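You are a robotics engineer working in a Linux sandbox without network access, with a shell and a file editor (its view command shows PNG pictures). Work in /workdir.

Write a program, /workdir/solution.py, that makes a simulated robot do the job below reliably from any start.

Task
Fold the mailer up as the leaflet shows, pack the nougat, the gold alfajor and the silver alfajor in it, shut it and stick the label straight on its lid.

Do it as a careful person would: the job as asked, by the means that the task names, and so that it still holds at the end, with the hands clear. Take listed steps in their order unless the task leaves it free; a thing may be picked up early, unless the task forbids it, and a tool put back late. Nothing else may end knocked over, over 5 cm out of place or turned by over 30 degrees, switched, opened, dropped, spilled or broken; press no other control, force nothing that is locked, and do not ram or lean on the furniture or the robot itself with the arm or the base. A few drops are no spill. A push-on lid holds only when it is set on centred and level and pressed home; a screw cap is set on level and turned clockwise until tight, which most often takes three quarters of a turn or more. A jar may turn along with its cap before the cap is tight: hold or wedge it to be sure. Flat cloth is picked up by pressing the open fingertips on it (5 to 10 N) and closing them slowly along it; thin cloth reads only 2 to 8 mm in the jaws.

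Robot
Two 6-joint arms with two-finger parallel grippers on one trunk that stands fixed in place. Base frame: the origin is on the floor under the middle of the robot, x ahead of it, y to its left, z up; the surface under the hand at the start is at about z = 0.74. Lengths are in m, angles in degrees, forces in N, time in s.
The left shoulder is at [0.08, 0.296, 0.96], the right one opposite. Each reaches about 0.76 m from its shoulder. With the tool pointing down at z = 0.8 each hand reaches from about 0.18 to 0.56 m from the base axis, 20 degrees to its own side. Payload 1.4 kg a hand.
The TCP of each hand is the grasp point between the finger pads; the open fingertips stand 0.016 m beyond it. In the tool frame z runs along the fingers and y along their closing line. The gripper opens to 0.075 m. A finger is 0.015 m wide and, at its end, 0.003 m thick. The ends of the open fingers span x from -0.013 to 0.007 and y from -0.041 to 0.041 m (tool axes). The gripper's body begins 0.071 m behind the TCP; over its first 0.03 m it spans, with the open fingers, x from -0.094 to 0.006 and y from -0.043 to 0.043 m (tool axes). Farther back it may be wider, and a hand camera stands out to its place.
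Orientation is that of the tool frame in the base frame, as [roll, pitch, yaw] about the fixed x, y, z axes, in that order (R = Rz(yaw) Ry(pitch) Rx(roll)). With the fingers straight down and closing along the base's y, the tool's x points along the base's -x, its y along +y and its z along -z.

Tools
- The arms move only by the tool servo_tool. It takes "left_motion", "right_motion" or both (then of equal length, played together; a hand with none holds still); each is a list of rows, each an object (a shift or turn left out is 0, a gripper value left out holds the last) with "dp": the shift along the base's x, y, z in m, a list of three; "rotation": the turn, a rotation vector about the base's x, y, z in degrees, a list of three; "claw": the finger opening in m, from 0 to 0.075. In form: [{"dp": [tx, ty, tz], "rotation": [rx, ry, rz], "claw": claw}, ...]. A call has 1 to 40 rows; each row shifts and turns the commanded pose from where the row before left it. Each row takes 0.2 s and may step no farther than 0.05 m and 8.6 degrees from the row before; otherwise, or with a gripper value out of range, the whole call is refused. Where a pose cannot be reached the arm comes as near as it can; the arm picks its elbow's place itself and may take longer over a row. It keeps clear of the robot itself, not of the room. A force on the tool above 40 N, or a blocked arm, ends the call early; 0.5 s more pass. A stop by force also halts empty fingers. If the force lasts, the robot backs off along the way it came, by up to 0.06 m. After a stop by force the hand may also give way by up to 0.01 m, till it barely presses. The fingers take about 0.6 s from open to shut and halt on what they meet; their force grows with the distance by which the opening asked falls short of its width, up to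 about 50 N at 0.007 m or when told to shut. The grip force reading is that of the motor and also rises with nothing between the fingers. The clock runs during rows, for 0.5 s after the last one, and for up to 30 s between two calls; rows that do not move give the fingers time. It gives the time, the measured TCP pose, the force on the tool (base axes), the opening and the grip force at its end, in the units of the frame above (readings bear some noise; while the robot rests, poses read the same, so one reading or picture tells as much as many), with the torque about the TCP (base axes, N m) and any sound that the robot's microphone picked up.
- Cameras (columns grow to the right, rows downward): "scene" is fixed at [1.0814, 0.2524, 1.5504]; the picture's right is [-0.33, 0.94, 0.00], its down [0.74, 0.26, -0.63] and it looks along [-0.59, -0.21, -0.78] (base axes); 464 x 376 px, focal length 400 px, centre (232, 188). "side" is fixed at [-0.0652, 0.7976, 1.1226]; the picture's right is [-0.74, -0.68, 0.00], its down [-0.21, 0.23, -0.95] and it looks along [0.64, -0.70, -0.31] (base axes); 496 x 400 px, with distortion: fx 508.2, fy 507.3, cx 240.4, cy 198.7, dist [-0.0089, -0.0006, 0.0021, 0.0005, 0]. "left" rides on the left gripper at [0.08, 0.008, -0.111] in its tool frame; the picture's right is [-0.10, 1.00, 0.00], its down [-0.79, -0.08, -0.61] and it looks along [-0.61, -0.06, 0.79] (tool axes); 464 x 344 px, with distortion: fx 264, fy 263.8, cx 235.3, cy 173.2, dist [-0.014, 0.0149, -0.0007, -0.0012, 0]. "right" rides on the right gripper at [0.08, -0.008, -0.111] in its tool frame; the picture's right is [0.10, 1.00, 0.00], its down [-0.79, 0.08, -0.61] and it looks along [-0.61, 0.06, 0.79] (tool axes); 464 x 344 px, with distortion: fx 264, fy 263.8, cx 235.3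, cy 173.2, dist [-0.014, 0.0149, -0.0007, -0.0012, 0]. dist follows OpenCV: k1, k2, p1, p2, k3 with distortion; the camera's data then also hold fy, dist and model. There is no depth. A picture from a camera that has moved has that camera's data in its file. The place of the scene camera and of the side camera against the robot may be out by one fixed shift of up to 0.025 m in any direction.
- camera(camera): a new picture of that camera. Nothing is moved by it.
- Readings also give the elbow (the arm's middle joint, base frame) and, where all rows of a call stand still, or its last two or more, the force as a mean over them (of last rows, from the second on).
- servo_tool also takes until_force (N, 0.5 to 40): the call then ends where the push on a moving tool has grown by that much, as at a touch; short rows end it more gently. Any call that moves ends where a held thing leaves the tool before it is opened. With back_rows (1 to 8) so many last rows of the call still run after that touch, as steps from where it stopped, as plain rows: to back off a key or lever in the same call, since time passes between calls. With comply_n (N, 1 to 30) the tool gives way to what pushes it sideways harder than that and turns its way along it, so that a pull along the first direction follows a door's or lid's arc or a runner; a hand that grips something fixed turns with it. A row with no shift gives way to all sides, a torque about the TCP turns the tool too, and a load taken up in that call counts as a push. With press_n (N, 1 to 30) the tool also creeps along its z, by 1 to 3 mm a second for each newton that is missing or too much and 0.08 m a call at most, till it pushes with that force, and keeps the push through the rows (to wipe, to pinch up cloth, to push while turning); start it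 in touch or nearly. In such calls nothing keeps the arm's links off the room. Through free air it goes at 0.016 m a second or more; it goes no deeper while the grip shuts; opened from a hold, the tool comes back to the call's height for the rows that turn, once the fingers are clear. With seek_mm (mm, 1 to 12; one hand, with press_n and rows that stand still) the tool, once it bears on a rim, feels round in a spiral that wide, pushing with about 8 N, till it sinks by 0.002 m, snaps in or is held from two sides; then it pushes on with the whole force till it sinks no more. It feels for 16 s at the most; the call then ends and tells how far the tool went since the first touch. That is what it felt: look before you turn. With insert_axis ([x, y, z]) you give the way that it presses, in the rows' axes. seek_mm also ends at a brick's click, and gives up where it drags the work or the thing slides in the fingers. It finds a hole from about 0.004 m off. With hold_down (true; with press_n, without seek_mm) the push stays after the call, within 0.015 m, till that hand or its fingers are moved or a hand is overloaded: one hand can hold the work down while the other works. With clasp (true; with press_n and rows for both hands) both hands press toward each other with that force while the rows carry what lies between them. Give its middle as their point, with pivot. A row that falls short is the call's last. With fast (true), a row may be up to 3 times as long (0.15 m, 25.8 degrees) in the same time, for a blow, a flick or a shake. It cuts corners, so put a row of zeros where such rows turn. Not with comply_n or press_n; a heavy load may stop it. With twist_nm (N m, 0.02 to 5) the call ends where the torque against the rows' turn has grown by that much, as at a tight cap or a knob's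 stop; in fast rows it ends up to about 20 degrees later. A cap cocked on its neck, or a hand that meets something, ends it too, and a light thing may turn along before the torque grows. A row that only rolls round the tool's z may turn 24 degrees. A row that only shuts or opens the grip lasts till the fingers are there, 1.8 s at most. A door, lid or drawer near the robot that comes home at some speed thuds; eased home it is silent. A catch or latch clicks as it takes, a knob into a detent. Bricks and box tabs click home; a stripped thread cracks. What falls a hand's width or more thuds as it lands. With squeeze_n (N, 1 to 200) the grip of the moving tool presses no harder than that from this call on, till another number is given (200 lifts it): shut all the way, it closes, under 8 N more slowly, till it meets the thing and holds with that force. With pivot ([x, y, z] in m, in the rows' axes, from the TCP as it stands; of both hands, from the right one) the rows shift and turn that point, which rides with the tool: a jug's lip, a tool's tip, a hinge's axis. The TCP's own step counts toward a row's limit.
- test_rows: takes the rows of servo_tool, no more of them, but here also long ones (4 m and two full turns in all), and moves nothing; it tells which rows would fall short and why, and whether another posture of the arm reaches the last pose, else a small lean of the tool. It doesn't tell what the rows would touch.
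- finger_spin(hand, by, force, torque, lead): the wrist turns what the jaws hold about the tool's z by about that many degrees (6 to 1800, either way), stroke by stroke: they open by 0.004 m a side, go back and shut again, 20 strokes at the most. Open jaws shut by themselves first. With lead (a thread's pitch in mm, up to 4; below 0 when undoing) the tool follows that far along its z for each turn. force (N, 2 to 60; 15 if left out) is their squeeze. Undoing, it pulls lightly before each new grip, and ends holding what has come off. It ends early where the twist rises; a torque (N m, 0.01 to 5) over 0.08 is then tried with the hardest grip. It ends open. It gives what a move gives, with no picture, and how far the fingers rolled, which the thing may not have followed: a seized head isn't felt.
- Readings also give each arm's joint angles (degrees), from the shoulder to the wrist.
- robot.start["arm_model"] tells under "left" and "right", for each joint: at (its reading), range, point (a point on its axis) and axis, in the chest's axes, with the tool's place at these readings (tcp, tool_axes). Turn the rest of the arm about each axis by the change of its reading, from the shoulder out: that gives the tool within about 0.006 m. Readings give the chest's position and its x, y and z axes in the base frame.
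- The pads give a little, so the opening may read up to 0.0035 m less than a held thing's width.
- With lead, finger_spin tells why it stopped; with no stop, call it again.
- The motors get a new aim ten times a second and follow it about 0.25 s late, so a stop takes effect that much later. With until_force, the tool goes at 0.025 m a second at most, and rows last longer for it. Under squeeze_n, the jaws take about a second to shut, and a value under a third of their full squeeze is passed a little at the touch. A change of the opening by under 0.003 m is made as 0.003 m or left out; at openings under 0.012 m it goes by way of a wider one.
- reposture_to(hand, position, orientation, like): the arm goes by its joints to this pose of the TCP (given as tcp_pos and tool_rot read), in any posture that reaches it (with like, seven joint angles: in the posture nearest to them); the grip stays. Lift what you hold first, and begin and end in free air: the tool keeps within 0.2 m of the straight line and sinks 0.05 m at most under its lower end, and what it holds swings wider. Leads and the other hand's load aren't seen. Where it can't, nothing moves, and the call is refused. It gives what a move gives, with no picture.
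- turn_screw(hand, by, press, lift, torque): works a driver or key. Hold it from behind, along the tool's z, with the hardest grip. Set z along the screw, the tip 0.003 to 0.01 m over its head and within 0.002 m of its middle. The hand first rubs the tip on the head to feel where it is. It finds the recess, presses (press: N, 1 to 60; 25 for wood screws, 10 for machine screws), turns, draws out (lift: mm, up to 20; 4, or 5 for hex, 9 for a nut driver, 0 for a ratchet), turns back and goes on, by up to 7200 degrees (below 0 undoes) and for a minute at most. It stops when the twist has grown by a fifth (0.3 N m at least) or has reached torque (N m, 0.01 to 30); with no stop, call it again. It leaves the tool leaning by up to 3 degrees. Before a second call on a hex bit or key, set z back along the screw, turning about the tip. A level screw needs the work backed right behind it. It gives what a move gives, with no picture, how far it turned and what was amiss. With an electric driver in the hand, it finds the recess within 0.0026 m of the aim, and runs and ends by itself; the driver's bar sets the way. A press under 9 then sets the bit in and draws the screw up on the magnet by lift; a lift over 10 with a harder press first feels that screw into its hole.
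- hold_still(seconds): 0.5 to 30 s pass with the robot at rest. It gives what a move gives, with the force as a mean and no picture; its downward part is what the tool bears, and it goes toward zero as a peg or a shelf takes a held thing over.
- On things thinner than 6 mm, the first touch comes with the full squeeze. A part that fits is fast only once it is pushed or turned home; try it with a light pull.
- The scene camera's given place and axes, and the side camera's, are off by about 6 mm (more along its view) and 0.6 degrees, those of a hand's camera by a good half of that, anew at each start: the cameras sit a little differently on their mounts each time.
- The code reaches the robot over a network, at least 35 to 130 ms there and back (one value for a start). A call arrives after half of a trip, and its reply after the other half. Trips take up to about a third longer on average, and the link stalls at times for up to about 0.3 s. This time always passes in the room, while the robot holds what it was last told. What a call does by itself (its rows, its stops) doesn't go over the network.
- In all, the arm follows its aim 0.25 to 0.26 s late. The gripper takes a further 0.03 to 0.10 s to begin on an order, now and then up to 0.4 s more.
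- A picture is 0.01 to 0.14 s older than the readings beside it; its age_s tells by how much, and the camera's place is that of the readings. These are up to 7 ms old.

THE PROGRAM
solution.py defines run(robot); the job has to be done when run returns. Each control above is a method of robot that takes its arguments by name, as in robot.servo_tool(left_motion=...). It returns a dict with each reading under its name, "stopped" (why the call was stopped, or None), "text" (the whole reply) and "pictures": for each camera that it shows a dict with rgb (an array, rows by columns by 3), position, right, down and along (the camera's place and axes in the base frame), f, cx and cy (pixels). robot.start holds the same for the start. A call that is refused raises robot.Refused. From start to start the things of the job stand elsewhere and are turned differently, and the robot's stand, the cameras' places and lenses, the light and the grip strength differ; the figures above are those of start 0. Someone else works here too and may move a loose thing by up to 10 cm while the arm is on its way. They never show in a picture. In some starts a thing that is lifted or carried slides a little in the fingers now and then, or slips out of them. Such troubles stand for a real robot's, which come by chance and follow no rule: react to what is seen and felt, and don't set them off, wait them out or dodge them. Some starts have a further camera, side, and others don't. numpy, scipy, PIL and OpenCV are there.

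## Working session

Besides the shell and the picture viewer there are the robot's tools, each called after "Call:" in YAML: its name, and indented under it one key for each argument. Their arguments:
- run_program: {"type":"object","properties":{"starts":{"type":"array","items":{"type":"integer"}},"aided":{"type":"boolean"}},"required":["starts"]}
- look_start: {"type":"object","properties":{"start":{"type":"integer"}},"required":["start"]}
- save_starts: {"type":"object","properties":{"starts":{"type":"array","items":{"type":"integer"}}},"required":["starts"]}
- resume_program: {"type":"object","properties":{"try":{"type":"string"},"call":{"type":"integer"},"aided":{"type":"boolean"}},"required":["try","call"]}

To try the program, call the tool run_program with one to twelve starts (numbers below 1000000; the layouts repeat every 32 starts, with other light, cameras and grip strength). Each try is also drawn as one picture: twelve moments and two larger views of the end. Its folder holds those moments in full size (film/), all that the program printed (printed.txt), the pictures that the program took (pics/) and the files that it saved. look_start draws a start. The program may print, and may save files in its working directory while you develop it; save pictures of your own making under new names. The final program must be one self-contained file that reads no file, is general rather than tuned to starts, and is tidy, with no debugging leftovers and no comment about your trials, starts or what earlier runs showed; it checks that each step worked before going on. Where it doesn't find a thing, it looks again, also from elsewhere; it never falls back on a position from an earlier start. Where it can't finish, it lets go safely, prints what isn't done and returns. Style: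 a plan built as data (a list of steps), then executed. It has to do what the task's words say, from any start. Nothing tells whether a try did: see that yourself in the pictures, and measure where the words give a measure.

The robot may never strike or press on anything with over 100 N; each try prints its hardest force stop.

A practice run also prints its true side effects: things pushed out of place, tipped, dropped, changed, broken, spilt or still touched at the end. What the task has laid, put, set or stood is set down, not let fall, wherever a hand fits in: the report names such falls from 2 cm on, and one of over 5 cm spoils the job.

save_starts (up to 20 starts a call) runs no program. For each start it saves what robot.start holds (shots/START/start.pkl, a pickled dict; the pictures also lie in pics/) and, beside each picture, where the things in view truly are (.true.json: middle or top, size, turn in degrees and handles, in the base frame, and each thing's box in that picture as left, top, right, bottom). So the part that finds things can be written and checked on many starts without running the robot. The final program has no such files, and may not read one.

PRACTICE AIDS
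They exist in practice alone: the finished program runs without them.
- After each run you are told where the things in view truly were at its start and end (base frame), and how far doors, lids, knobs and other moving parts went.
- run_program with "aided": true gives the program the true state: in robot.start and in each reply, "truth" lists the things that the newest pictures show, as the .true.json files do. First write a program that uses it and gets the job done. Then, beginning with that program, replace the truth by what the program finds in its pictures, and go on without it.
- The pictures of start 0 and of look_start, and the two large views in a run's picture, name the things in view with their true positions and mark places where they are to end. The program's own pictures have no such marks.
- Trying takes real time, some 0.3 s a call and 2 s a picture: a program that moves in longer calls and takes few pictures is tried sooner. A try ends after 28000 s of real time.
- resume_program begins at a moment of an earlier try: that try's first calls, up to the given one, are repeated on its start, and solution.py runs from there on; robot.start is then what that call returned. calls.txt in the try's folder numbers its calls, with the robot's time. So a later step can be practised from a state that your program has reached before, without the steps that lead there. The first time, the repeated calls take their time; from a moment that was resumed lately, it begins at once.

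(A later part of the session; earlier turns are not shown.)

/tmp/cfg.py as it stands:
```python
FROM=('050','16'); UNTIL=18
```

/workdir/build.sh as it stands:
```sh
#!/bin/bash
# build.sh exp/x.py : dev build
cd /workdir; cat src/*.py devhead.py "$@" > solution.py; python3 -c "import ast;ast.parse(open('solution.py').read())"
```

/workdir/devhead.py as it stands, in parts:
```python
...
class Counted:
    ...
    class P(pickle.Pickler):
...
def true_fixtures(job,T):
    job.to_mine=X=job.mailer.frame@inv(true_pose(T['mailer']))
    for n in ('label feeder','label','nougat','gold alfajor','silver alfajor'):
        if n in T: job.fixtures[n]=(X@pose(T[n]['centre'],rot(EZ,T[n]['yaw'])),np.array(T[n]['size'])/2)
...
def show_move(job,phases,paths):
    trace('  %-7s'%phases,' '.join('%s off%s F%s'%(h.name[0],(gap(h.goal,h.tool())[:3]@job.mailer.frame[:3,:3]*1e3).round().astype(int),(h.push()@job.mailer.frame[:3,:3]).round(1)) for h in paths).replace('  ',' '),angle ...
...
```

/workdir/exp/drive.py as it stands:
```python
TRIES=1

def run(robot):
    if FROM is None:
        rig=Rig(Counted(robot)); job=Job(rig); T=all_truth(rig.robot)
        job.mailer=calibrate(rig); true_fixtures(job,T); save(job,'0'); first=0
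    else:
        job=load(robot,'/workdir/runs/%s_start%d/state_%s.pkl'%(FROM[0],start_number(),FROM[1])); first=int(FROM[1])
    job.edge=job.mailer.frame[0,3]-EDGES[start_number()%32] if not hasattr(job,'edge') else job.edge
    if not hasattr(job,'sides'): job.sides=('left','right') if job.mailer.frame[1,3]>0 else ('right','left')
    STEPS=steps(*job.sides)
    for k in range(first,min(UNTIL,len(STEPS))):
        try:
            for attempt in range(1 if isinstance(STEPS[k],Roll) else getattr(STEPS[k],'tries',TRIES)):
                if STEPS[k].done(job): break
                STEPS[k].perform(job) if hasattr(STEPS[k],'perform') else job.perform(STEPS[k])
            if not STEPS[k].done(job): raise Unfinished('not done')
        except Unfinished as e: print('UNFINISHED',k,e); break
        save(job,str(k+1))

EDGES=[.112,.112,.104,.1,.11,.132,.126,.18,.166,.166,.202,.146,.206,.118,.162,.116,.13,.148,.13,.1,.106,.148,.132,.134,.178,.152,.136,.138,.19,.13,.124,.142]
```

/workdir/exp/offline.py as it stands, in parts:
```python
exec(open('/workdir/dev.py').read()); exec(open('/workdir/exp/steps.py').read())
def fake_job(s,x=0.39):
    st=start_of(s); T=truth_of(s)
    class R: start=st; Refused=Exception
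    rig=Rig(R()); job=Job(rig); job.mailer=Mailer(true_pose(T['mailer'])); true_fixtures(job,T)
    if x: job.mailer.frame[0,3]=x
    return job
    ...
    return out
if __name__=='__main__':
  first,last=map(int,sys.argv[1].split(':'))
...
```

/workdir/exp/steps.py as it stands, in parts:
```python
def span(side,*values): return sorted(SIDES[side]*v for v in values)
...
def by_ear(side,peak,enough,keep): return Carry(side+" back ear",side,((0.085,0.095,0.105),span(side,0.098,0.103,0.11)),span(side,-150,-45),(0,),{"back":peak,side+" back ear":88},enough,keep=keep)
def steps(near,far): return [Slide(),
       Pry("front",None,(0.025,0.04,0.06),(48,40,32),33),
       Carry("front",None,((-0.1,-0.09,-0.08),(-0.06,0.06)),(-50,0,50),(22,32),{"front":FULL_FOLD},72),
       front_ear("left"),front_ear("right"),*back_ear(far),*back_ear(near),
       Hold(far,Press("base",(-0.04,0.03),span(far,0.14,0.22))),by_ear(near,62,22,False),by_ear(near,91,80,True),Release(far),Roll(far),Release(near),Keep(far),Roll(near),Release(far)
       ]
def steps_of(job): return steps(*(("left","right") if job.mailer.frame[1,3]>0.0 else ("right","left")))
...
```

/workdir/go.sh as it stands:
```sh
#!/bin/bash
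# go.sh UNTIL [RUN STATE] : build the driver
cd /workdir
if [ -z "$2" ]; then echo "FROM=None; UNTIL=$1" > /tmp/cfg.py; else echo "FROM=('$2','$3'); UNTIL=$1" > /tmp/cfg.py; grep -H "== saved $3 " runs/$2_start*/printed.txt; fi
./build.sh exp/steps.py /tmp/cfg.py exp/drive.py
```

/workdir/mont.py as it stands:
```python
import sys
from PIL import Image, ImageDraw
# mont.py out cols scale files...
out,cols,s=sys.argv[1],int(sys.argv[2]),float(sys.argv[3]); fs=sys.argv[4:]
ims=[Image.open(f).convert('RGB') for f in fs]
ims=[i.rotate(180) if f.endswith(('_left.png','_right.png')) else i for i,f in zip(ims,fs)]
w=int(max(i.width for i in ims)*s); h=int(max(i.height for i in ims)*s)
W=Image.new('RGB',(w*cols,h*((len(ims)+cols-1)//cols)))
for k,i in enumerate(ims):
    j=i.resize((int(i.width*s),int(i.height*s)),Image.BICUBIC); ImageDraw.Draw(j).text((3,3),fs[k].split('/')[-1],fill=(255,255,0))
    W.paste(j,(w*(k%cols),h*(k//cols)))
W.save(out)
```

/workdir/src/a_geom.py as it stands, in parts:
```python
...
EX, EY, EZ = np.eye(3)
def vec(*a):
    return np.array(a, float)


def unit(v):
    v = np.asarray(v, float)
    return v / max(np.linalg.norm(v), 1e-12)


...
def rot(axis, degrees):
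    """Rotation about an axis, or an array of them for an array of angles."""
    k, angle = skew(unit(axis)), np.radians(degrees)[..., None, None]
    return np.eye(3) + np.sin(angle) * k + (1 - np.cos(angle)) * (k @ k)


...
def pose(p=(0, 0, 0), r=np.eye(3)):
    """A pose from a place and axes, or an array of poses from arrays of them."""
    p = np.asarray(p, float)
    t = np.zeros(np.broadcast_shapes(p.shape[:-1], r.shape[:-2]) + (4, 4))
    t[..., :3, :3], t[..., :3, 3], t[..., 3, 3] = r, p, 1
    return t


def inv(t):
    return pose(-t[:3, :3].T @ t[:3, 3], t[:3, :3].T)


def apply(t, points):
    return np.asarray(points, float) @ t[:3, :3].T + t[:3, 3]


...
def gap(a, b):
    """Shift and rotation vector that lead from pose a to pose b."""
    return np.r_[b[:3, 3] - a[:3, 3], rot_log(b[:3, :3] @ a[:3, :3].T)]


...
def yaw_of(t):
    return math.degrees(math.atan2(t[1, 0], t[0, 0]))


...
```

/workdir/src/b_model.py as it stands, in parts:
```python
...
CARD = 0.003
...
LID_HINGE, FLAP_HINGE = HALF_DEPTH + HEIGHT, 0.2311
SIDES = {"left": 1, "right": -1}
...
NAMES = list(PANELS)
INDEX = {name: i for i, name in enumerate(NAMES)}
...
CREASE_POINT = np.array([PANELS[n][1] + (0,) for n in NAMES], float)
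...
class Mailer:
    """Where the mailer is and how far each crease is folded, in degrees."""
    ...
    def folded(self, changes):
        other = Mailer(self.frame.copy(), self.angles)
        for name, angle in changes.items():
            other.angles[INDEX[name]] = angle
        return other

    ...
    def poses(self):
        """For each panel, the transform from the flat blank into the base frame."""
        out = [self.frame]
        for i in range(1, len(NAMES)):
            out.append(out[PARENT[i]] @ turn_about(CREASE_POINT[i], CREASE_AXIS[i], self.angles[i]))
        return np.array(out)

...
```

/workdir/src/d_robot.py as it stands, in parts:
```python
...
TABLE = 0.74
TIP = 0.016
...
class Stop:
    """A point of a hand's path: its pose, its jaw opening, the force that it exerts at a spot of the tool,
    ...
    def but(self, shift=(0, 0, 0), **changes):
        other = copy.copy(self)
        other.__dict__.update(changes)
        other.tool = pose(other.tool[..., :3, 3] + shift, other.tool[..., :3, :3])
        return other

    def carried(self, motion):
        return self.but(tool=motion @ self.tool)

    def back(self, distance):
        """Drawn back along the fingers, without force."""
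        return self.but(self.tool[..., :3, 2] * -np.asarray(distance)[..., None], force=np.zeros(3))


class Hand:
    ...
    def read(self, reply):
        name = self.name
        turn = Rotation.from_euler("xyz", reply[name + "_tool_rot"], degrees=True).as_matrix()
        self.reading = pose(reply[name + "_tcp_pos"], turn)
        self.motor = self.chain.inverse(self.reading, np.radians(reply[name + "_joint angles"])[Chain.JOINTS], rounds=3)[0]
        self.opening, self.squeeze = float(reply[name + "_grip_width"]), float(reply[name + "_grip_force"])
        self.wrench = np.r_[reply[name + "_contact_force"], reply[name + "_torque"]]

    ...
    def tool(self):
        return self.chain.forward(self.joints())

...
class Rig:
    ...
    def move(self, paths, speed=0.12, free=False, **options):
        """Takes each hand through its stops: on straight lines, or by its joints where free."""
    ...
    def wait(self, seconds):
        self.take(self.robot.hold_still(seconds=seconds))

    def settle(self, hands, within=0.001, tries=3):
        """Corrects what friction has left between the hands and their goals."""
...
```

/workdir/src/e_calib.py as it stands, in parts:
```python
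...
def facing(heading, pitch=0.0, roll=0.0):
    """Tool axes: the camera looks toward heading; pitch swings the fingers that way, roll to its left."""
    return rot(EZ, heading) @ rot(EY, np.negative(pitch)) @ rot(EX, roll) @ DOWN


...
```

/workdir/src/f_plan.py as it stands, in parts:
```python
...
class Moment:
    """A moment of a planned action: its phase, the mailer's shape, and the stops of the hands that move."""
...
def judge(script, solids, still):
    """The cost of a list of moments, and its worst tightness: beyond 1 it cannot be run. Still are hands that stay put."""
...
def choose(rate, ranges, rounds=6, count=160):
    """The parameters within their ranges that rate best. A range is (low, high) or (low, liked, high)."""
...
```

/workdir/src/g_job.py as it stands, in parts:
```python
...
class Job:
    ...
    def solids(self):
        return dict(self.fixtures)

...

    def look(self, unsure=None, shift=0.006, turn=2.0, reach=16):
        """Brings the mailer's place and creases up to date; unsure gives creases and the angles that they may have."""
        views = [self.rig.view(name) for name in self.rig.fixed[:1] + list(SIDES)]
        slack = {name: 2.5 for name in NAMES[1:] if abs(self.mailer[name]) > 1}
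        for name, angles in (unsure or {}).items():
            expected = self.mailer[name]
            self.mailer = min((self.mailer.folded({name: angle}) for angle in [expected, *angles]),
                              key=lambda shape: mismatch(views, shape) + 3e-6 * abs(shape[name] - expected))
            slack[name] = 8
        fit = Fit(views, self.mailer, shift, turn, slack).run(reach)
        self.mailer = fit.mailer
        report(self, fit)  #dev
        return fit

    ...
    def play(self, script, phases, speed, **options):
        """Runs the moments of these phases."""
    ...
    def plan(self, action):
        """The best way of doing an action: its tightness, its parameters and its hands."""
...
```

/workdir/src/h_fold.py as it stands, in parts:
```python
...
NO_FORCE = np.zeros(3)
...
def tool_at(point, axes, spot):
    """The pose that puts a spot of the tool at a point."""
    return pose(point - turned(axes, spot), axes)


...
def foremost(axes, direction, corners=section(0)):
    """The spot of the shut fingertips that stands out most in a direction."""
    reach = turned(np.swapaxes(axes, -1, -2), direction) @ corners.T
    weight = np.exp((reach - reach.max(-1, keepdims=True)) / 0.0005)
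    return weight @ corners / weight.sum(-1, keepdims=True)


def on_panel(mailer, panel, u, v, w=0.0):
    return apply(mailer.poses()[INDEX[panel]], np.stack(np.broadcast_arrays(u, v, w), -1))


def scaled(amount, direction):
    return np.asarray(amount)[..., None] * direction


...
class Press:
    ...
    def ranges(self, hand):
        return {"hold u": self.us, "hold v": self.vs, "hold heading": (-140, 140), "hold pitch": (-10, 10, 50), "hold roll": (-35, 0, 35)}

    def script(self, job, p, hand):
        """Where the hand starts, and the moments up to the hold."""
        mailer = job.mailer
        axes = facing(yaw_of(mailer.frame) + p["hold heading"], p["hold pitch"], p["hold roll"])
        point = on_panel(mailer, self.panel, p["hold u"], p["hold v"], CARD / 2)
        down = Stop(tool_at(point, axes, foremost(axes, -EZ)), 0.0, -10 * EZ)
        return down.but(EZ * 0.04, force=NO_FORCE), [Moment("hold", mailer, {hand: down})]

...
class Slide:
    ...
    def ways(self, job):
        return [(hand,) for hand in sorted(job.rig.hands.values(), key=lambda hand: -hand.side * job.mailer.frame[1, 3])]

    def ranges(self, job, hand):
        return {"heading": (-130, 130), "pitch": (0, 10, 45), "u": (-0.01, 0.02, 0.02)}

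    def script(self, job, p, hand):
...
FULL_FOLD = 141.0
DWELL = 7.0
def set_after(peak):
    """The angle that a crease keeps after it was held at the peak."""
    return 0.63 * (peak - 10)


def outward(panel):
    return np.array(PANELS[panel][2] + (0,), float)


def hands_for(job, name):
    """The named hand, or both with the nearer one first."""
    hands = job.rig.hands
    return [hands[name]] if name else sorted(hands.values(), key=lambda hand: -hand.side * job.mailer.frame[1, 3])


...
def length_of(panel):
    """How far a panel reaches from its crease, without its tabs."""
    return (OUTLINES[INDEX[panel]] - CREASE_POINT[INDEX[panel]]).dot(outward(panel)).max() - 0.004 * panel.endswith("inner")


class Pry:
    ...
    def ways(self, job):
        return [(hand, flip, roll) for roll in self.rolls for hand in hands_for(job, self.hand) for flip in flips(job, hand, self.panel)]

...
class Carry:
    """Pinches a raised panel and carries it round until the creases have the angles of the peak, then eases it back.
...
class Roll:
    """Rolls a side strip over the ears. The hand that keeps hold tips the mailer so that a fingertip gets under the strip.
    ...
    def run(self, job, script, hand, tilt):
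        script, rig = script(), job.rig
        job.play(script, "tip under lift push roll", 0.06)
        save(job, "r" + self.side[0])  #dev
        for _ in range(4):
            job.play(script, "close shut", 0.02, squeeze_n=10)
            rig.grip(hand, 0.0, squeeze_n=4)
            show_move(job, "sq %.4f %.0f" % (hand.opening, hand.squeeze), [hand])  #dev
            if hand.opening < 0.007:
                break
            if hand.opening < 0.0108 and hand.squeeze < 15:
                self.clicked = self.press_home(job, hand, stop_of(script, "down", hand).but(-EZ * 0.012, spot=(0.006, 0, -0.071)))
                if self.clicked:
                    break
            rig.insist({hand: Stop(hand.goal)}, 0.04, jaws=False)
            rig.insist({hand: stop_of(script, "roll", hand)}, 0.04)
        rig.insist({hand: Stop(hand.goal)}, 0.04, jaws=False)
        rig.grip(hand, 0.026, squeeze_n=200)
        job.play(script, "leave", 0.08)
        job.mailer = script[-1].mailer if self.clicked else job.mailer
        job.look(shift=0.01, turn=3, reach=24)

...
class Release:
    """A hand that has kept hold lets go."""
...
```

```bash
cd /workdir; cat > /tmp/w.py <<'E'
exec(open('/workdir/exp/offline.py').read().split("if __name__")[0])
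BODY={n:90 for n in NAMES[1:] if n.split()[-1] in('front','back','ear','outer','top','inner')}
def boxed(s,x,y,yaw):
    job=fake_job(s); job.mailer=Mailer(pose((x,y,0.7415),rot(EZ,yaw))).folded(BODY)
    for n in ('nougat','gold alfajor','silver alfajor'): job.fixtures.pop(n,None)
    return job
def wing(side,peak,hand=None): return Carry(side+" wing",hand,((0.175,0.19,0.205),span(side,0.1,0.108,0.12)),span(side,-170,-90),(0,),{side+" wing":peak},70)
def best(job,a):
    out=[]
    for way in a.ways(job):
        c,w,p=choose(lambda p: judge(a.script(job,p,*way),job.solids(),job.kept),a.ranges(job,*way),5,100); out.append((c,w,way[0].name[0],p))
    c,w,h,p=min(out,key=lambda o:o[0]); return '%.2f%s%4.0f'%(w,h,p['aim'])
def row(pl):
    job=boxed(14,*pl); s='%s '%(pl,)
    for side in SIDES:
        s+=' | '+' '.join(best(job,wing(side,pk)) for pk in (141,125))
    job.mailer=job.mailer.folded({'left wing':80,'right wing':80})
    s+=' || '+' '.join(best(job,Carry("flap",None,((0.27,0.278,0.283),(-0.04,0.04)),(110,180,250),(0,),{"flap":f,"lid":lid},55)) for f,lid in ((100,0),(115,0),(115,-20),(130,-35)))
    return s
from multiprocessing import Pool
with Pool(os.cpu_count()) as P:
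    for r in P.map(row,[(x,y,a) for x in (0.36,0.40,0.44) for y in (0.0,0.06) for a in (-15,0,15)]): print(r)
E
nproc; time python3 /tmp/w.py
```

```text
2
(0.36, 0.0, -15)  | 0.25l-130 0.25l-141 | 1.23r 148 0.25r 141 || 2.80l 250 4.51l 250 2.08r 157 2.06r 157
(0.36, 0.0, 0)  | 0.46l-136 0.25l-141 | 0.43r 135 0.25r 141 || 4.39r 153 5.73r 110 2.76r 153 2.63r 154
(0.36, 0.0, 15)  | 1.22l-148 0.25l-141 | 0.25r 131 0.25r 141 || 2.79r 110 4.82r 110 2.08l 203 2.07l 203
(0.36, 0.06, -15)  | 0.59l-142 0.45l-143 | 2.37r 154 0.83r 145 || 2.53r 147 4.24r 110 1.00r 152 1.00r 152
(0.36, 0.06, 0)  | 0.25l-126 0.25l-141 | 1.51r 148 0.25r 141 || 3.07r 110 4.35r 110 1.73r 147 1.64r 147
(0.36, 0.06, 15)  | 0.68l-145 0.25l-141 | 0.25r 127 0.25r 119 || 1.79r 110 3.59r 110 1.83r 110 1.50r 110
(0.4, 0.0, -15)  | 0.93l-137 0.88l-139 | 1.60r 148 0.25r 135 || 1.86l 250 4.04l 250 1.79r 151 1.63r 152
(0.4, 0.0, 0)  | 0.43l-135 0.25l-115 | 0.38r 137 0.25r 114 || 3.35r 110 4.81r 110 2.39l 214 2.28r 146
(0.4, 0.0, 15)  | 1.57l-149 0.25l-137 | 0.95r 137 0.86r 140 || 1.86r 110 4.05r 110 1.65l 208 1.64l 208
(0.4, 0.06, -15)  | 1.54l-144 1.46l-144 | 2.75r 159 1.18r 146 || 2.00r 146 3.61r 110 0.75r 145 0.75r 146
(0.4, 0.06, 0)  | 0.25l-119 0.25l-118 | 2.52r 150 0.25r 113 || 2.37r 110 3.61r 110 1.42r 140 1.37r 139
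(0.4, 0.06, 15)  | 0.63l-143 0.25l-123 | 0.25r 131 0.25r 132 || 1.32r 110 2.82r 110 1.08r 110 0.91r 112
(0.44, 0.0, -15)  | 4.78l-136 4.68l-141 | 2.36r 152 0.25r 140 || 2.46l 250 4.14l 250 1.37r 145 1.31r 145
(0.44, 0.0, 0)  | 0.70l-138 0.25l-113 | 0.69r 138 0.25r 141 || 2.61r 110 3.92r 110 1.54l 250 1.27r 110
(0.44, 0.0, 15)  | 2.43l-151 0.25l-141 | 4.69r 140 4.66r 141 || 2.46r 110 4.13r 110 1.40l 216 1.25l 215
(0.44, 0.06, -15)  | 3.80l-147 3.77l-148 | 3.21r 170 2.31r 145 || 1.57r 139 2.80r 110 0.42r 139 0.38r 139
(0.44, 0.06, 0)  | 0.25l-122 0.25l-121 | 5.13r 167 0.25r 141 || 1.70r 110 2.96r 110 0.89r 118 0.78r 123
(0.44, 0.06, 15)  | 0.76l-143 0.25l-117 | 3.38r 123 3.35r 123 || 1.58r 110 2.98r 110 0.46r 111 0.72r 111
real	5m36.530s
user	10m11.969s
sys	0m51.575s
```

```bash
cd /workdir
python3 - <<'E'
import re
p='/workdir/src/h_fold.py'; s=open(p).read()
s=s.replace("        for _ in range(4):\n            job.play(script, \"close shut\"","        for _ in range(8):\n            job.play(script, \"close shut\"")
open(p,'w').write(s)
E
cat > src/i_shut.py <<'E'


# ---------------------------------------------------------------- shutting the lid

class Shift:
    """The hand that keeps hold of the finished box takes it to where both hands can work on it."""

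    tries = 2

    def __init__(self, side):
        self.side = side

    def done(self, job):
        off = gap(job.mailer.frame, job.place_for_box())
        return np.linalg.norm(off[:3]) < 0.015 and abs(off[5]) < 0.08

    def perform(self, job):
        hand, motion = job.rig.hands[self.side], job.place_for_box() @ inv(job.mailer.frame)
        held, before = hand.held(), hand.tool()
        light = held.but(force=NO_FORCE)
        job.rig.move({hand: [light, light.but(EZ * 0.003), light.carried(motion).but(EZ * 0.003), light.carried(motion), held.carried(motion)]}, 0.08, jaws=False)
        job.follow(hand.tool() @ inv(before))
        job.look(shift=0.015, turn=4, reach=32)


class Buckle:
    """Creases the tuck flap: a fingertip presses on its edge and takes it round in an arc."""

    tries, LEAN, PEAK = 3, 12.0, 132.0

    def done(self, job):
        return job.mailer["flap"] > 62

    def ways(self, job):
        return [(hand,) for hand in hands_for(job, None)]

    def ranges(self, job, hand):
        return {"v": (-0.03, 0, 0.03), "heading": (-35, 0, 35), "pitch": (5, 15, 28), "roll": (-35, 0, 35)}

    def script(self, job, p, hand):
        mailer, edge = job.mailer, FLAP_HINGE + length_of("flap")
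        axes = facing(yaw_of(mailer.frame) + p["heading"], p["pitch"], p["roll"])

        def stop(shape, force):
            slope = np.clip((shape["lid"] + shape["flap"] - 60) / 50, 0, 1)
            point = on_panel(shape, "flap", edge - 0.009 * slope, p["v"], -CARD / 2 * min(shape["flap"] / 45, 1))
            toward = unit(shape.point("lid", LID_HINGE + 0.02, 0) - shape.point("flap", edge, 0))
            return Stop(tool_at(point, axes, vec(0.002 - 0.009 * slope, 0, TIP)), 0.0, force * toward, ("flap",))

        def moment(phase, lid, flap, force):
            shape = mailer.folded({"lid": lid, "flap": max(flap, mailer["flap"])})
            return Moment(phase, shape, {hand: stop(shape, force)})

        on, rest = stop(mailer, 0), moment("ease", self.LEAN / 2, set_after(self.PEAK), 0)
        return [Moment("start", mailer, {hand: on.but(EZ * 0.025)}), Moment("near", mailer, {hand: on.but(EZ * 0.006)}),
                moment("press", mailer["lid"], 0, 0), moment("press", mailer["lid"], 0, 2.5), moment("fold", self.LEAN, 5, 3),
                *(moment("fold", self.LEAN, flap, force) for flap, force in ((20, 4), (45, 2.5), (70, 1.5), (90, 1.5), (110, 1.5), (self.PEAK, 1.8))),
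                moment("ease", self.LEAN, 105, 0.5), rest, Moment("ease", rest.mailer, {hand: rest.stops[hand].but(EZ * 0.04)})]

    def run(self, job, script, hand):
        script = script()
        job.play(script, "near", 0.05)
        job.rig.settle([hand], 0.001, 2)
        job.play(script, "press", 0.02)
        job.play(script, "fold", 0.04)
        job.rig.wait(DWELL)
        show_move(job, "dwell", [hand])  #dev
        job.play(script, "ease", 0.06)
        job.mailer = script[-1].mailer
        job.look({"flap": range(0, 90, 10), "lid": range(-10, 40, 8)}, shift=0.01, turn=3, reach=24)


class Lower:
    """Brings the lid down with a fingertip, so that the wings slip in. It springs back half way."""

    tries, PEAK = 3, 72.0

    def done(self, job):
        return job.mailer["lid"] > 32

    def ways(self, job):
        return [(hand,) for hand in hands_for(job, None)]

    def ranges(self, job, hand):
        return {"v": (-0.02, 0, 0.02), "heading": (-50, 0, 50), "pitch": (0, 15, 30), "roll": (-30, 0, 30)}

    def script(self, job, p, hand):
        mailer = job.mailer
        axes = facing(yaw_of(mailer.frame) + p["heading"], p["pitch"], p["roll"])

        def moment(phase, lid, force):
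            shape = mailer.folded({"lid": lid})
            normal = shape.poses()[INDEX["flap"], :3, 2]
            point = on_panel(shape, "flap", FLAP_HINGE + 0.009, p["v"], -CARD / 2)
            toward = unit(shape.point("lid", LID_HINGE, 0) - shape.point("lid", FLAP_HINGE, 0)) + 0.5 * shape.poses()[INDEX["lid"], :3, 2]
            return Moment(phase, shape, {hand: Stop(tool_at(point, axes, foremost(axes, normal)), 0.0, force * toward, ("flap", "lid"))})

        on, rest = moment("press", mailer["lid"], 0), moment("ease", max(set_after(self.PEAK), mailer["lid"]), 0)
        return [Moment("start", mailer, {hand: on.stops[hand].but(EZ * 0.03)}), on,
                *(moment("fold", lid, 2.0) for lid in np.linspace(mailer["lid"], self.PEAK, 5)),
                rest, Moment("ease", rest.mailer, {hand: rest.stops[hand].but(EZ * 0.04)})]

    def run(self, job, script, hand):
        script = script()
        job.play(script, "press", 0.04)
        job.play(script, "fold", 0.04)
        job.rig.wait(DWELL)
        show_move(job, "dwell", [hand])  #dev
        job.play(script, "ease", 0.06)
        job.mailer = script[-1].mailer
        job.look({"lid": range(0, 80, 8)}, shift=0.01, turn=3, reach=24)
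E
python3 - <<'E'
p='/workdir/src/g_job.py'; s=open(p).read()
s=s.replace('''    def look(self, unsure=None''','''    def place_for_box(self):
        return pose((0.39, 0.02, TABLE + CARD / 2), rot(EZ, 3))

    def follow(self, motion):
        """Takes the mailer to have slid over the table with a hand."""
        frame = motion @ self.mailer.frame
        self.mailer = Mailer(pose((*frame[:2, 3], TABLE + CARD / 2), rot(EZ, yaw_of(frame))), self.mailer.angles)

    def look(self, unsure=None''')
open(p,'w').write(s)
p='/workdir/exp/steps.py'; s=open(p).read()
s=s.replace("Roll(near),Release(far)\n","Roll(near),Shift(far),Release(far),\n       wing('left'),wing('right'),Buckle(),Lower()\n")
s=s.replace("def steps(near","def wing(side): return Carry(side+' wing',side,((0.175,0.19,0.205),span(side,0.1,0.108,0.12)),span(side,-170,-90),(0,),{side+' wing':FULL_FOLD},72)\ndef steps(near")
open(p,'w').write(s)
E
./go.sh 23 052 17
```

```text
runs/052_start14/printed.txt:== saved 17 call 340 sim 722 real 224 {'servo_tool': [21, 96, 0, 710], 'camera': [6, 5, 6, 0], 'hold_still': [2, 18, 0, 12]}
```

Call:
resume_program:
  try: "052_start14"
  call: 340
  aided: true

```text
start 14: the program ran to its end; ended at 781 s after 27 calls; force stops 0; side effects: none; picture: runs/053_start14/film.png
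truly, at the start (base frame, m): mailer middle [0.456, 0.097, 0.741], turned -85.0 degrees; nougat middle [0.643, 0.29, 0.748], turned -30.0 degrees; mailer inside top [0.46, 0.097, 0.743], turned -85.0 degrees; gold alfajor middle [0.465, -0.243, 0.749], turned -52.0 degrees; silver alfajor middle [0.514, -0.333, 0.749], turned 104.0 degrees; label middle [0.549, -0.16, 0.815], turned -93.0 degrees; mailer front wall middle [0.366, 0.089, 0.741], turned to -0.0 degrees (shut 90.0, open 0.0); mailer left front ear middle [0.358, 0.193, 0.741], turned to -0.0 degrees (shut 90.0, open 0.0); mailer right inner wall middle [0.473, -0.102, 0.741], turned to 0.0 degrees (shut 90.0, open 0.0); mailer left outer wall middle [0.445, 0.216, 0.741], turned to -0.0 degrees (shut 90.0, open 0.0); mailer right front ear middle [0.376, -0.015, 0.741], turned to -0.0 degrees (shut 90.0, open 0.0); mailer right wall top middle [0.469, -0.063, 0.741], turned to 0.0 degrees (shut 90.0, open 0.0); mailer left wall top middle [0.442, 0.256, 0.741], turned to 0.0 degrees (shut 90.0, open 0.0); mailer right outer wall middle [0.466, -0.023, 0.741], turned to -0.0 degrees (shut 90.0, open 0.0); mailer left inner wall middle [0.439, 0.295, 0.741], turned to 0.0 degrees (shut 90.0, open 0.0); label feeder middle [0.59, -0.163, 0.777], turned -93.0 degrees
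truly, at the end (base frame, m): mailer middle [0.419, -0.011, 0.741], turned -71.0 degrees; nougat middle [0.643, 0.29, 0.748], turned -30.0 degrees; mailer inside top [0.423, -0.01, 0.743], turned -71.0 degrees; gold alfajor middle [0.465, -0.243, 0.749], turned -52.0 degrees; silver alfajor middle [0.514, -0.333, 0.749], turned 104.0 degrees; label middle [0.549, -0.16, 0.815], turned -93.0 degrees; mailer left lid wing middle [0.418, 0.078, 0.866], turned to 63.7 degrees (shut 90.0, open 0.0); mailer left wall top middle [0.393, 0.065, 0.815], turned to 90.1 degrees (shut 90.0, open 0.0); mailer tuck flap middle [0.467, 0.006, 0.952], turned to -0.0 degrees (shut 90.0, open 0.0); mailer lid middle [0.469, 0.006, 0.867], turned to 0.7 degrees (shut 90.0, open 0.0); mailer left outer wall middle [0.392, 0.068, 0.778], turned to 89.6 degrees (shut 90.0, open 0.0); mailer left front ear middle [0.364, 0.055, 0.777], turned to 89.5 degrees (shut 90.0, open 0.0); mailer left inner wall middle [0.394, 0.061, 0.779], turned to 89.3 degrees (shut 90.0, open 0.0); mailer front wall middle [0.368, -0.029, 0.778], turned to 89.4 degrees (shut 90.0, open 0.0); mailer back wall middle [0.47, 0.007, 0.778], turned to 90.4 degrees (shut 90.0, open 0.0); mailer right wall top middle [0.446, -0.087, 0.815], turned to 89.6 degrees (shut 90.0, open 0.0)
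truly, parts that move: mailer front wall turns from 90 (shut) to 0 (open) degrees: -0 at the start, -0 to 89.4 on the way, 89.4 at the end; mailer left front ear turns from 90 (shut) to 0 (open) degrees: -0 at the start, -0 to 90 on the way, 89.5 at the end; mailer right inner wall turns from 90 (shut) to 0 (open) degrees: 0 at the start, 0 to 90.9 on the way, 89.8 at the end; mailer left outer wall turns from 90 (shut) to 0 (open) degrees: -0 at the start, -0 to 90.3 on the way, 89.6 at the end; mailer right front ear turns from 90 (shut) to 0 (open) degrees: -0 at the start, -0 to 89.9 on the way, 89.5 at the end; mailer right wall top turns from 90 (shut) to 0 (open) degrees: 0 at the start, 0 to 91.8 on the way, 89.6 at the end; mailer left wall top turns from 90 (shut) to 0 (open) degrees: 0 at the start, 0 to 99 on the way, 90.1 at the end; mailer right outer wall turns from 90 (shut) to 0 (open) degrees: -0 at the start, -0 to 90.3 on the way, 89.6 at the end
  look [(85, 109), (56, 62), (36, 100)] err -1.4 -0.9 -0.8 f 90/89 b 89/90 Lfe 90/? Lbe 90/? Lo 89/90 Lt 90/90 Li 90/89 Rfe 90/90 Rbe 90/? Ro 92/90 Rt 90/91 Ri 90/?
== saved 18 call 344 sim 727 real 97 {'servo_tool': [1, 5, 0, 727], 'camera': [3, 2, 3, 0]}
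  release r off[-4 -3 0] F[ 1.5 0.1 -0.2] f89 Li89 Llidw1 Lo90 Lt90 Rfe90 Ro90 Rt90 M[0.398, 0.004, 0.741] 1
  look [(68, 95), (56, 60), (64, 89)] err 1.3 -1.2 -0.5 f 90/89 b 90/? Lfe 90/? Lbe 90/? Lo 90/90 Lt 90/90 Li 90/? Rfe 90/90 Rbe 90/? Ro 91/90 Rt 90/90 Ri 90/90
== saved 19 call 350 sim 732 real 104 {'servo_tool': [4, 9, 0, 732], 'camera': [6, 4, 6, 0]}
PLAN Carry left wing ['left', -1, 0] cost 1.99 worst 0.36 2 u=0.2 v=0.113 aim=-134 call 350
  look [(178, 191), (177, 370), (148, 177)] err -2.0 -4.7 -0.8 f 92/89 b 91/90 Lfe 90/90 Lbe 90/? Lo 89/90 Lt 90/90 Li 90/89 Rfe 90/? Rbe 90/? Ro 93/? Rt 90/? Ri 90/?
  around  l off[0 2 1] F[ 0.3 -0.8 -1.2] b90 f89 Lfe90 Li89 Llidw1 Lo90 Lt90 M[0.398, 0.004, 0.741] 1
  shut    l off[0 3 0] F[ 0.1 -0.6 -1. ] b90 f89 Lfe90 Li89 Lo90 Lt90 lid1 M[0.396, 0.003, 0.742] 1
  opening 0.002
  fold    l off[-1 1 1] F[-0.4 -0.4 -8.2] b90 f89 Lfe90 Li89 Llidw134 Lo90 Lt90 lid2 Rt90 M[0.402, -0.004, 0.742] 7
  dwell   l off[0 1 1] F[-0.4 -0.5 -7.8] b90 f89 Lfe90 Li89 Llidw134 Lo90 Lt90 lid2 Rt90 M[0.402, -0.004, 0.742] 7
  ease    l off[-1 3 1] F[ 1.2 -0.4 -1.5] b90 f89 Lfe90 Li89 Llidw63 Lo90 Lt90 lid1 Rt90 M[0.419, -0.011, 0.742] 19
  leave   l off[-1 3 1] F[ 0.9 -0.5 -1.2] b90 f89 Lfe90 Li89 Llidw64 Lo90 Lt90 lid1 Rt90 M[0.419, -0.011, 0.741] 19
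  look [(240, 338), (87, 169), (122, 173)] err -4.9 -5.2 -2.4 f 92/89 b 89/90 Lfe 90/90 Lbe 90/? Lo 84/90 Lt 90/90 Li 90/89 Llidw 82/64 Rfe 90/? Rbe 90/? Ro 91/? Rt 90/90 Ri 90/?
== saved 20 call 367 sim 781 real 158 {'servo_tool': [14, 42, 0, 773], 'camera': [12, 8, 12, 0], 'hold_still': [1, 8, 0, 8]}
PLAN Carry right wing ['right', 1, 0] cost 13.57 worst 2.82 2 u=0.194 v=-0.12 aim=144 call 367
  key start ['right'] [(2.82, 3), (0.0, 0), (0.0, 0)] []
UNFINISHED 20 the hands cannot get at it
```

```bash
cd /workdir; ls runs/053_start14/pics | grep png | tail -12; python3 mont.py v/a.png 3 1.0 $(ls runs/053_start14/pics/*.png | tail -6)
```

```text
397_scene.png
398_left.png
399_right.png
403_scene.png
404_left.png
405_right.png
408_scene.png
409_left.png
410_right.png
420_scene.png
421_left.png
422_right.png
```

View /workdir/v/a.png

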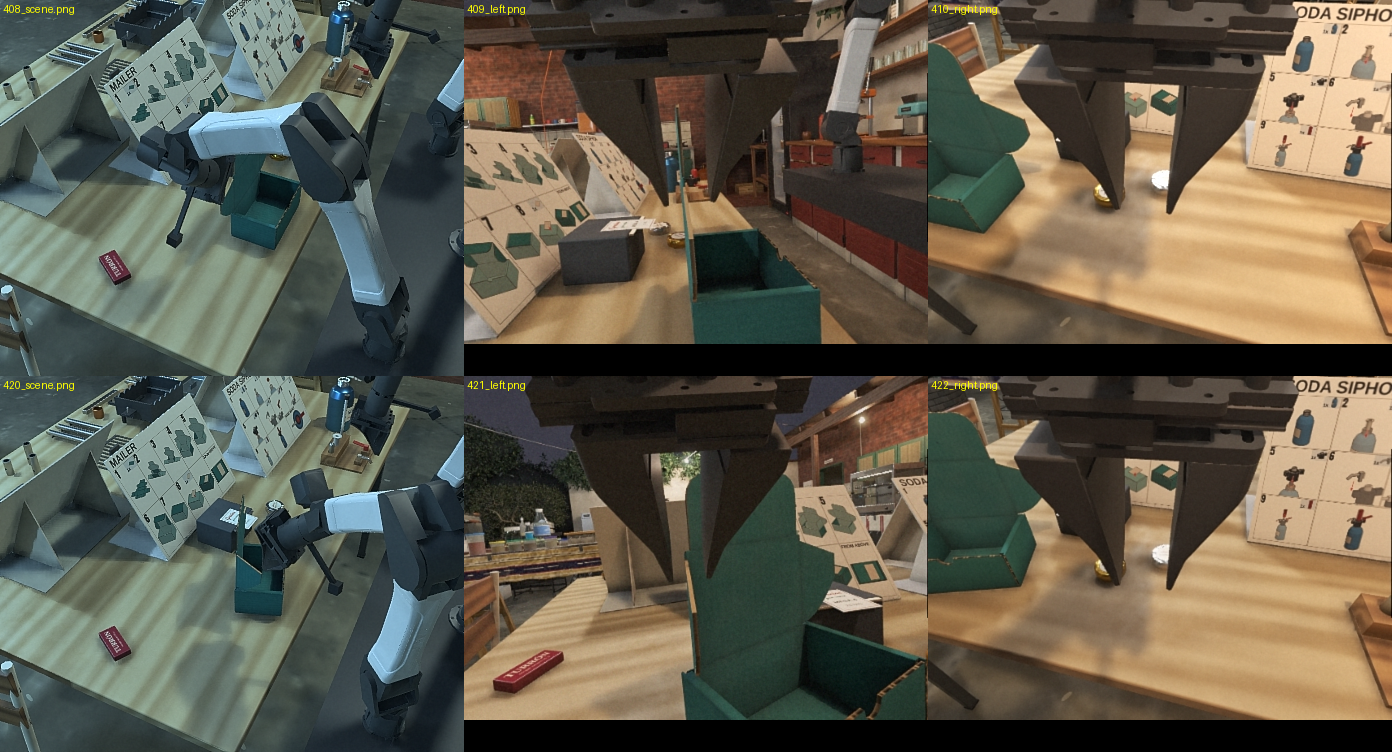

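```bash
cd /workdir
python3 - <<'E'
p='/workdir/src/i_shut.py'; s=open(p).read()
s=s[:s.index('class Buckle:')]
s+='''def edge_stop(shape, panel, along, axes, force):
    """The shut fingertips on a panel's far edge. As the panel turns, their rear corner comes to bear on its back."""
    out, i = outward(panel), INDEX[panel]
    turn = np.clip((shape[panel] + shape["lid"] * (panel == "flap") - 55) / 45, 0, 1)
    point = CREASE_POINT[i] + out * (length_of(panel) - 0.009 * turn) + scaled(along, np.abs(np.cross(out, EZ))) - EZ * CARD / 2 * min(shape[panel] / 45, 1)
    return Stop(tool_at(apply(shape.poses()[i], point), axes, vec(0.002 - 0.009 * turn, -0.003 * out[1], TIP)), 0.0, force, (panel, panel + " root"))


class Flap:
    """Creases the tuck flap: a fingertip presses on its edge and takes it round in an arc."""

    tries, LEAN, PEAK = 3, 12.0, 135.0

    def done(self, job):
        return job.mailer["flap"] > 58

    def ways(self, job):
        return [(hand,) for hand in hands_for(job, None)]

    def ranges(self, job, hand):
        return {"v": (-0.03, 0, 0.03), "heading": (-35, 0, 35), "pitch": (5, 15, 28), "roll": (-35, 0, 35)}

    def script(self, job, p, hand):
        mailer = job.mailer
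        axes = facing(yaw_of(mailer.frame) + p["heading"], p["pitch"], p["roll"])

        def moment(phase, lid, flap, force):
            shape = mailer.folded({"lid": lid, "flap": max(flap, mailer["flap"])})
            toward = unit(shape.point("lid", LID_HINGE + 0.02, 0) - shape.point("flap", FLAP_HINGE + length_of("flap"), 0))
            return Moment(phase, shape, {hand: edge_stop(shape, "flap", p["v"], axes, force * toward)})

        on, rest = moment("press", mailer["lid"], 0, 0), moment("ease", self.LEAN / 2, set_after(self.PEAK) - 10, 0)
        return [Moment("start", mailer, {hand: on.stops[hand].but(EZ * 0.025)}), Moment("near", mailer, {hand: on.stops[hand].but(EZ * 0.006)}),
                on, moment("press", mailer["lid"], 0, 2.5), moment("fold", self.LEAN, 5, 3),
                *(moment("fold", self.LEAN, flap, force) for flap, force in ((20, 4), (45, 2.5), (70, 1.5), (90, 1.5), (110, 1.5), (self.PEAK, 1.8))),
                moment("ease", self.LEAN, 105, 0.5), rest, Moment("ease", rest.mailer, {hand: rest.stops[hand].but(EZ * 0.04)})]

    def run(self, job, script, hand):
        script = script()
        job.play(script, "near", 0.05)
        job.rig.settle([hand], 0.001, 2)
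        job.play(script, "press", 0.02)
        job.play(script, "fold", 0.04)
        job.rig.wait(DWELL)
        show_move(job, "dwell", [hand])  #dev
        job.play(script, "ease", 0.06)
        job.mailer = script[-1].mailer
        job.look({"flap": range(0, 90, 10), "lid": range(-10, 40, 8)}, shift=0.01, turn=3, reach=24)


class Wings:
    """Both hands press the wings' tips toward each other till the wings are folded, and lead them into the box."""

    tries, PEAK, LID = 3, 100.0, 42.0

    def done(self, job):
        return min(job.mailer["left wing"], job.mailer["right wing"]) > 75 and job.mailer["lid"] > 18

    def ways(self, job):
        return [()]

    def ranges(self, job):
        own = {"heading": (-5, 10, 30), "pitch": (5, 20, 35), "roll": (12, 22, 40)}
        return {side + " " + name: span for side in SIDES for name, span in own.items()}

    def script(self, job, p):
        mailer = job.mailer
        begin = {side: max(mailer[side + " wing"], 0) for side in SIDES}

        def moment(phase, lid, wing, force, off=0.0, up=0.0):
            shape = mailer.folded({"lid": lid, **{side + " wing": max(wing, begin[side]) for side in SIDES}})
            stops = {}
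            for side, s in SIDES.items():
                axes = facing(yaw_of(mailer.frame) - s * p[side + " heading"], p[side + " pitch"], -s * p[side + " roll"])
                inward = -s * mailer.frame[:3, 1]
                stops[job.rig.hands[side]] = edge_stop(shape, side + " wing", 0.192, axes, force * inward).but(up * EZ - off * inward)
            return Moment(phase, shape, stops)

        lid = mailer["lid"]
        return [moment("start", lid, 0, 0, 0.025), moment("near", lid, 0, 0, 0.006), moment("press", lid, 0, 0), moment("press", lid, 0, 1.5),
                *(moment("fold", 5, wing, force) for wing, force in ((8, 2.5), (25, 2.5), (45, 1.5), (65, 1.2), (82, 1.0), (self.PEAK, 1.0))),
                *(moment("lower", angle, self.PEAK, 1.2) for angle in np.linspace(5, self.LID, 4)[1:]),
                moment("leave", self.LID, 90, 0, 0.012, 0.005), moment("leave", self.LID, 90, 0, 0.03, 0.03)]

    def run(self, job, script):
        script, hands = script(), list(job.rig.hands.values())
        job.play(script, "near", 0.05)
        job.rig.settle(hands, 0.001, 2)
        job.play(script, "press", 0.02)
        job.play(script, "fold", 0.04)
        job.play(script, "lower", 0.04)
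        job.rig.wait(DWELL)
        show_move(job, "dwell", hands)  #dev
        job.play(script, "leave", 0.06)
        job.mailer = script[-1].mailer
        job.look({"lid": range(0, 50, 8), "left wing": range(0, 90, 12), "right wing": range(0, 90, 12)}, shift=0.01, turn=3, reach=24)


class Tuck:
    """The open jaws straddle the flap's crease, bend the flap far enough to pass behind the front wall and lead it in.
    The finger on the lid then presses it shut."""

    tries, REACH = 3, 0.032

    def done(self, job):
        return job.mailer["lid"] > 85

    def ways(self, job):
        return [(hand, -hand.side) for hand in hands_for(job, None)]

    def ranges(self, job, hand, flip):
        return {"v": (-0.02, 0, 0.02), "pitch": (0, 10, 30)}

    def script(self, job, p, hand, flip):
        mailer = job.mailer

        def moment(phase, lid, flap, force, off=0.0, level=False):
            shape = mailer.folded({"lid": lid, "flap": flap})
            rear, fore = (apply(inv(mailer.frame), shape.point(panel, FLAP_HINGE + k * self.REACH, 0, -CARD / 2 - off)) for panel, k in (("lid", -1), ("flap", 1)))
            if level:
                fore = rear + vec(-0.07, 0, 0.004)
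            across = rear - fore
            axes = rot(EY, -math.degrees(math.atan2(across[2], across[0]))) @ facing(90 * flip, p["pitch"])
            tool = tool_at((rear + fore) / 2 + scaled(p["v"], EY), axes, vec(0.006, 0, TIP))
            return Moment(phase, shape, {hand: Stop(mailer.frame @ tool, np.linalg.norm(across), -force * EZ, ("lid", "flap", "front"))})

        lid, flap = mailer["lid"], mailer["flap"]
        near, shut = moment("near", lid, flap, 0, 0.005), moment("shut", 90, 90, 8, level=True)
        return [Moment("start", mailer, {hand: near.stops[hand].back(0.035)}), near, moment("bend", lid, flap, 0.5), moment("bend", max(lid, 40), 95, 1.0),
                moment("bend", max(lid, 42), 120, 1.0), moment("enter", 55, 118, 1.0), moment("enter", 63, 112, 1.0), moment("enter", 70, 105, 1.0),
                moment("shut", 70, 98, 1.0, level=True), moment("shut", 82, 92, 2.0, level=True), shut,
                Moment("leave", shut.mailer, {hand: shut.stops[hand].but(force=NO_FORCE)}), Moment("leave", shut.mailer, {hand: shut.stops[hand].but(EZ * 0.06, force=NO_FORCE)})]

    def run(self, job, script, hand, flip):
        script = script()
        job.play(script, "near", 0.05)
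        job.rig.settle([hand], 0.001, 2)
        job.play(script, "bend", 0.02)
        job.play(script, "enter", 0.03)
        job.play(script, "shut", 0.04)
        job.rig.wait(DWELL)
        show_move(job, "dwell", [hand])  #dev
        job.play(script, "leave", 0.06)
        job.mailer = script[-1].mailer
        job.look({"lid": range(30, 90, 8), "flap": range(50, 100, 10)}, shift=0.01, turn=3, reach=24)
'''
open(p,'w').write(s)
p='/workdir/exp/steps.py'; s=open(p).read()
s=s.replace("wing('left'),wing('right'),Buckle(),Lower()","Flap(),Wings(),Tuck()")
import re
s=re.sub(r"def wing\(side\).*\n","",s)
open(p,'w').write(s)
E
cat > /tmp/w.py <<'E'
exec(open('/workdir/exp/offline.py').read().split("if __name__")[0])
BODY={n:90 for n in NAMES[1:] if n.split()[-1] in('front','back','ear','outer','top','inner')}
def boxed(s,x,y,yaw):
    job=fake_job(s); job.mailer=Mailer(pose((x,y,0.7415),rot(EZ,yaw))).folded(BODY)
    for n in ('nougat','gold alfajor','silver alfajor'): job.fixtures.pop(n,None)
    return job
job=boxed(14,0.39,0.02,3)
for a in (Flap(),Wings(),Tuck()):
    w,p,way=job.plan(a); job.mailer=a.script(job,p,*way)[-1].mailer
E
time python3 /tmp/w.py
```

```text
PLAN Flap  ['left'] cost 0.09 worst 0.09 1 v=0.000723 heading=6.3 pitch=19.9 roll=-9.22 call 0
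PLAN Wings  [] cost 0.93 worst 0.27 1 left heading=0.719 left pitch=23.5 left roll=36.9 right heading=0.484 right pitch=22.3 right roll=36.6 call 0
PLAN Tuck  ['left', -1] cost 0.07 worst 0.04 1 v=0.000821 pitch=17.5 call 0
real	0m9.369s
user	0m8.282s
sys	0m1.117s
```

```bash
cd /workdir; ./go.sh 22 053 19
```

```text
runs/053_start14/printed.txt:== saved 19 call 350 sim 732 real 104 {'servo_tool': [4, 9, 0, 732], 'camera': [6, 4, 6, 0]}
```

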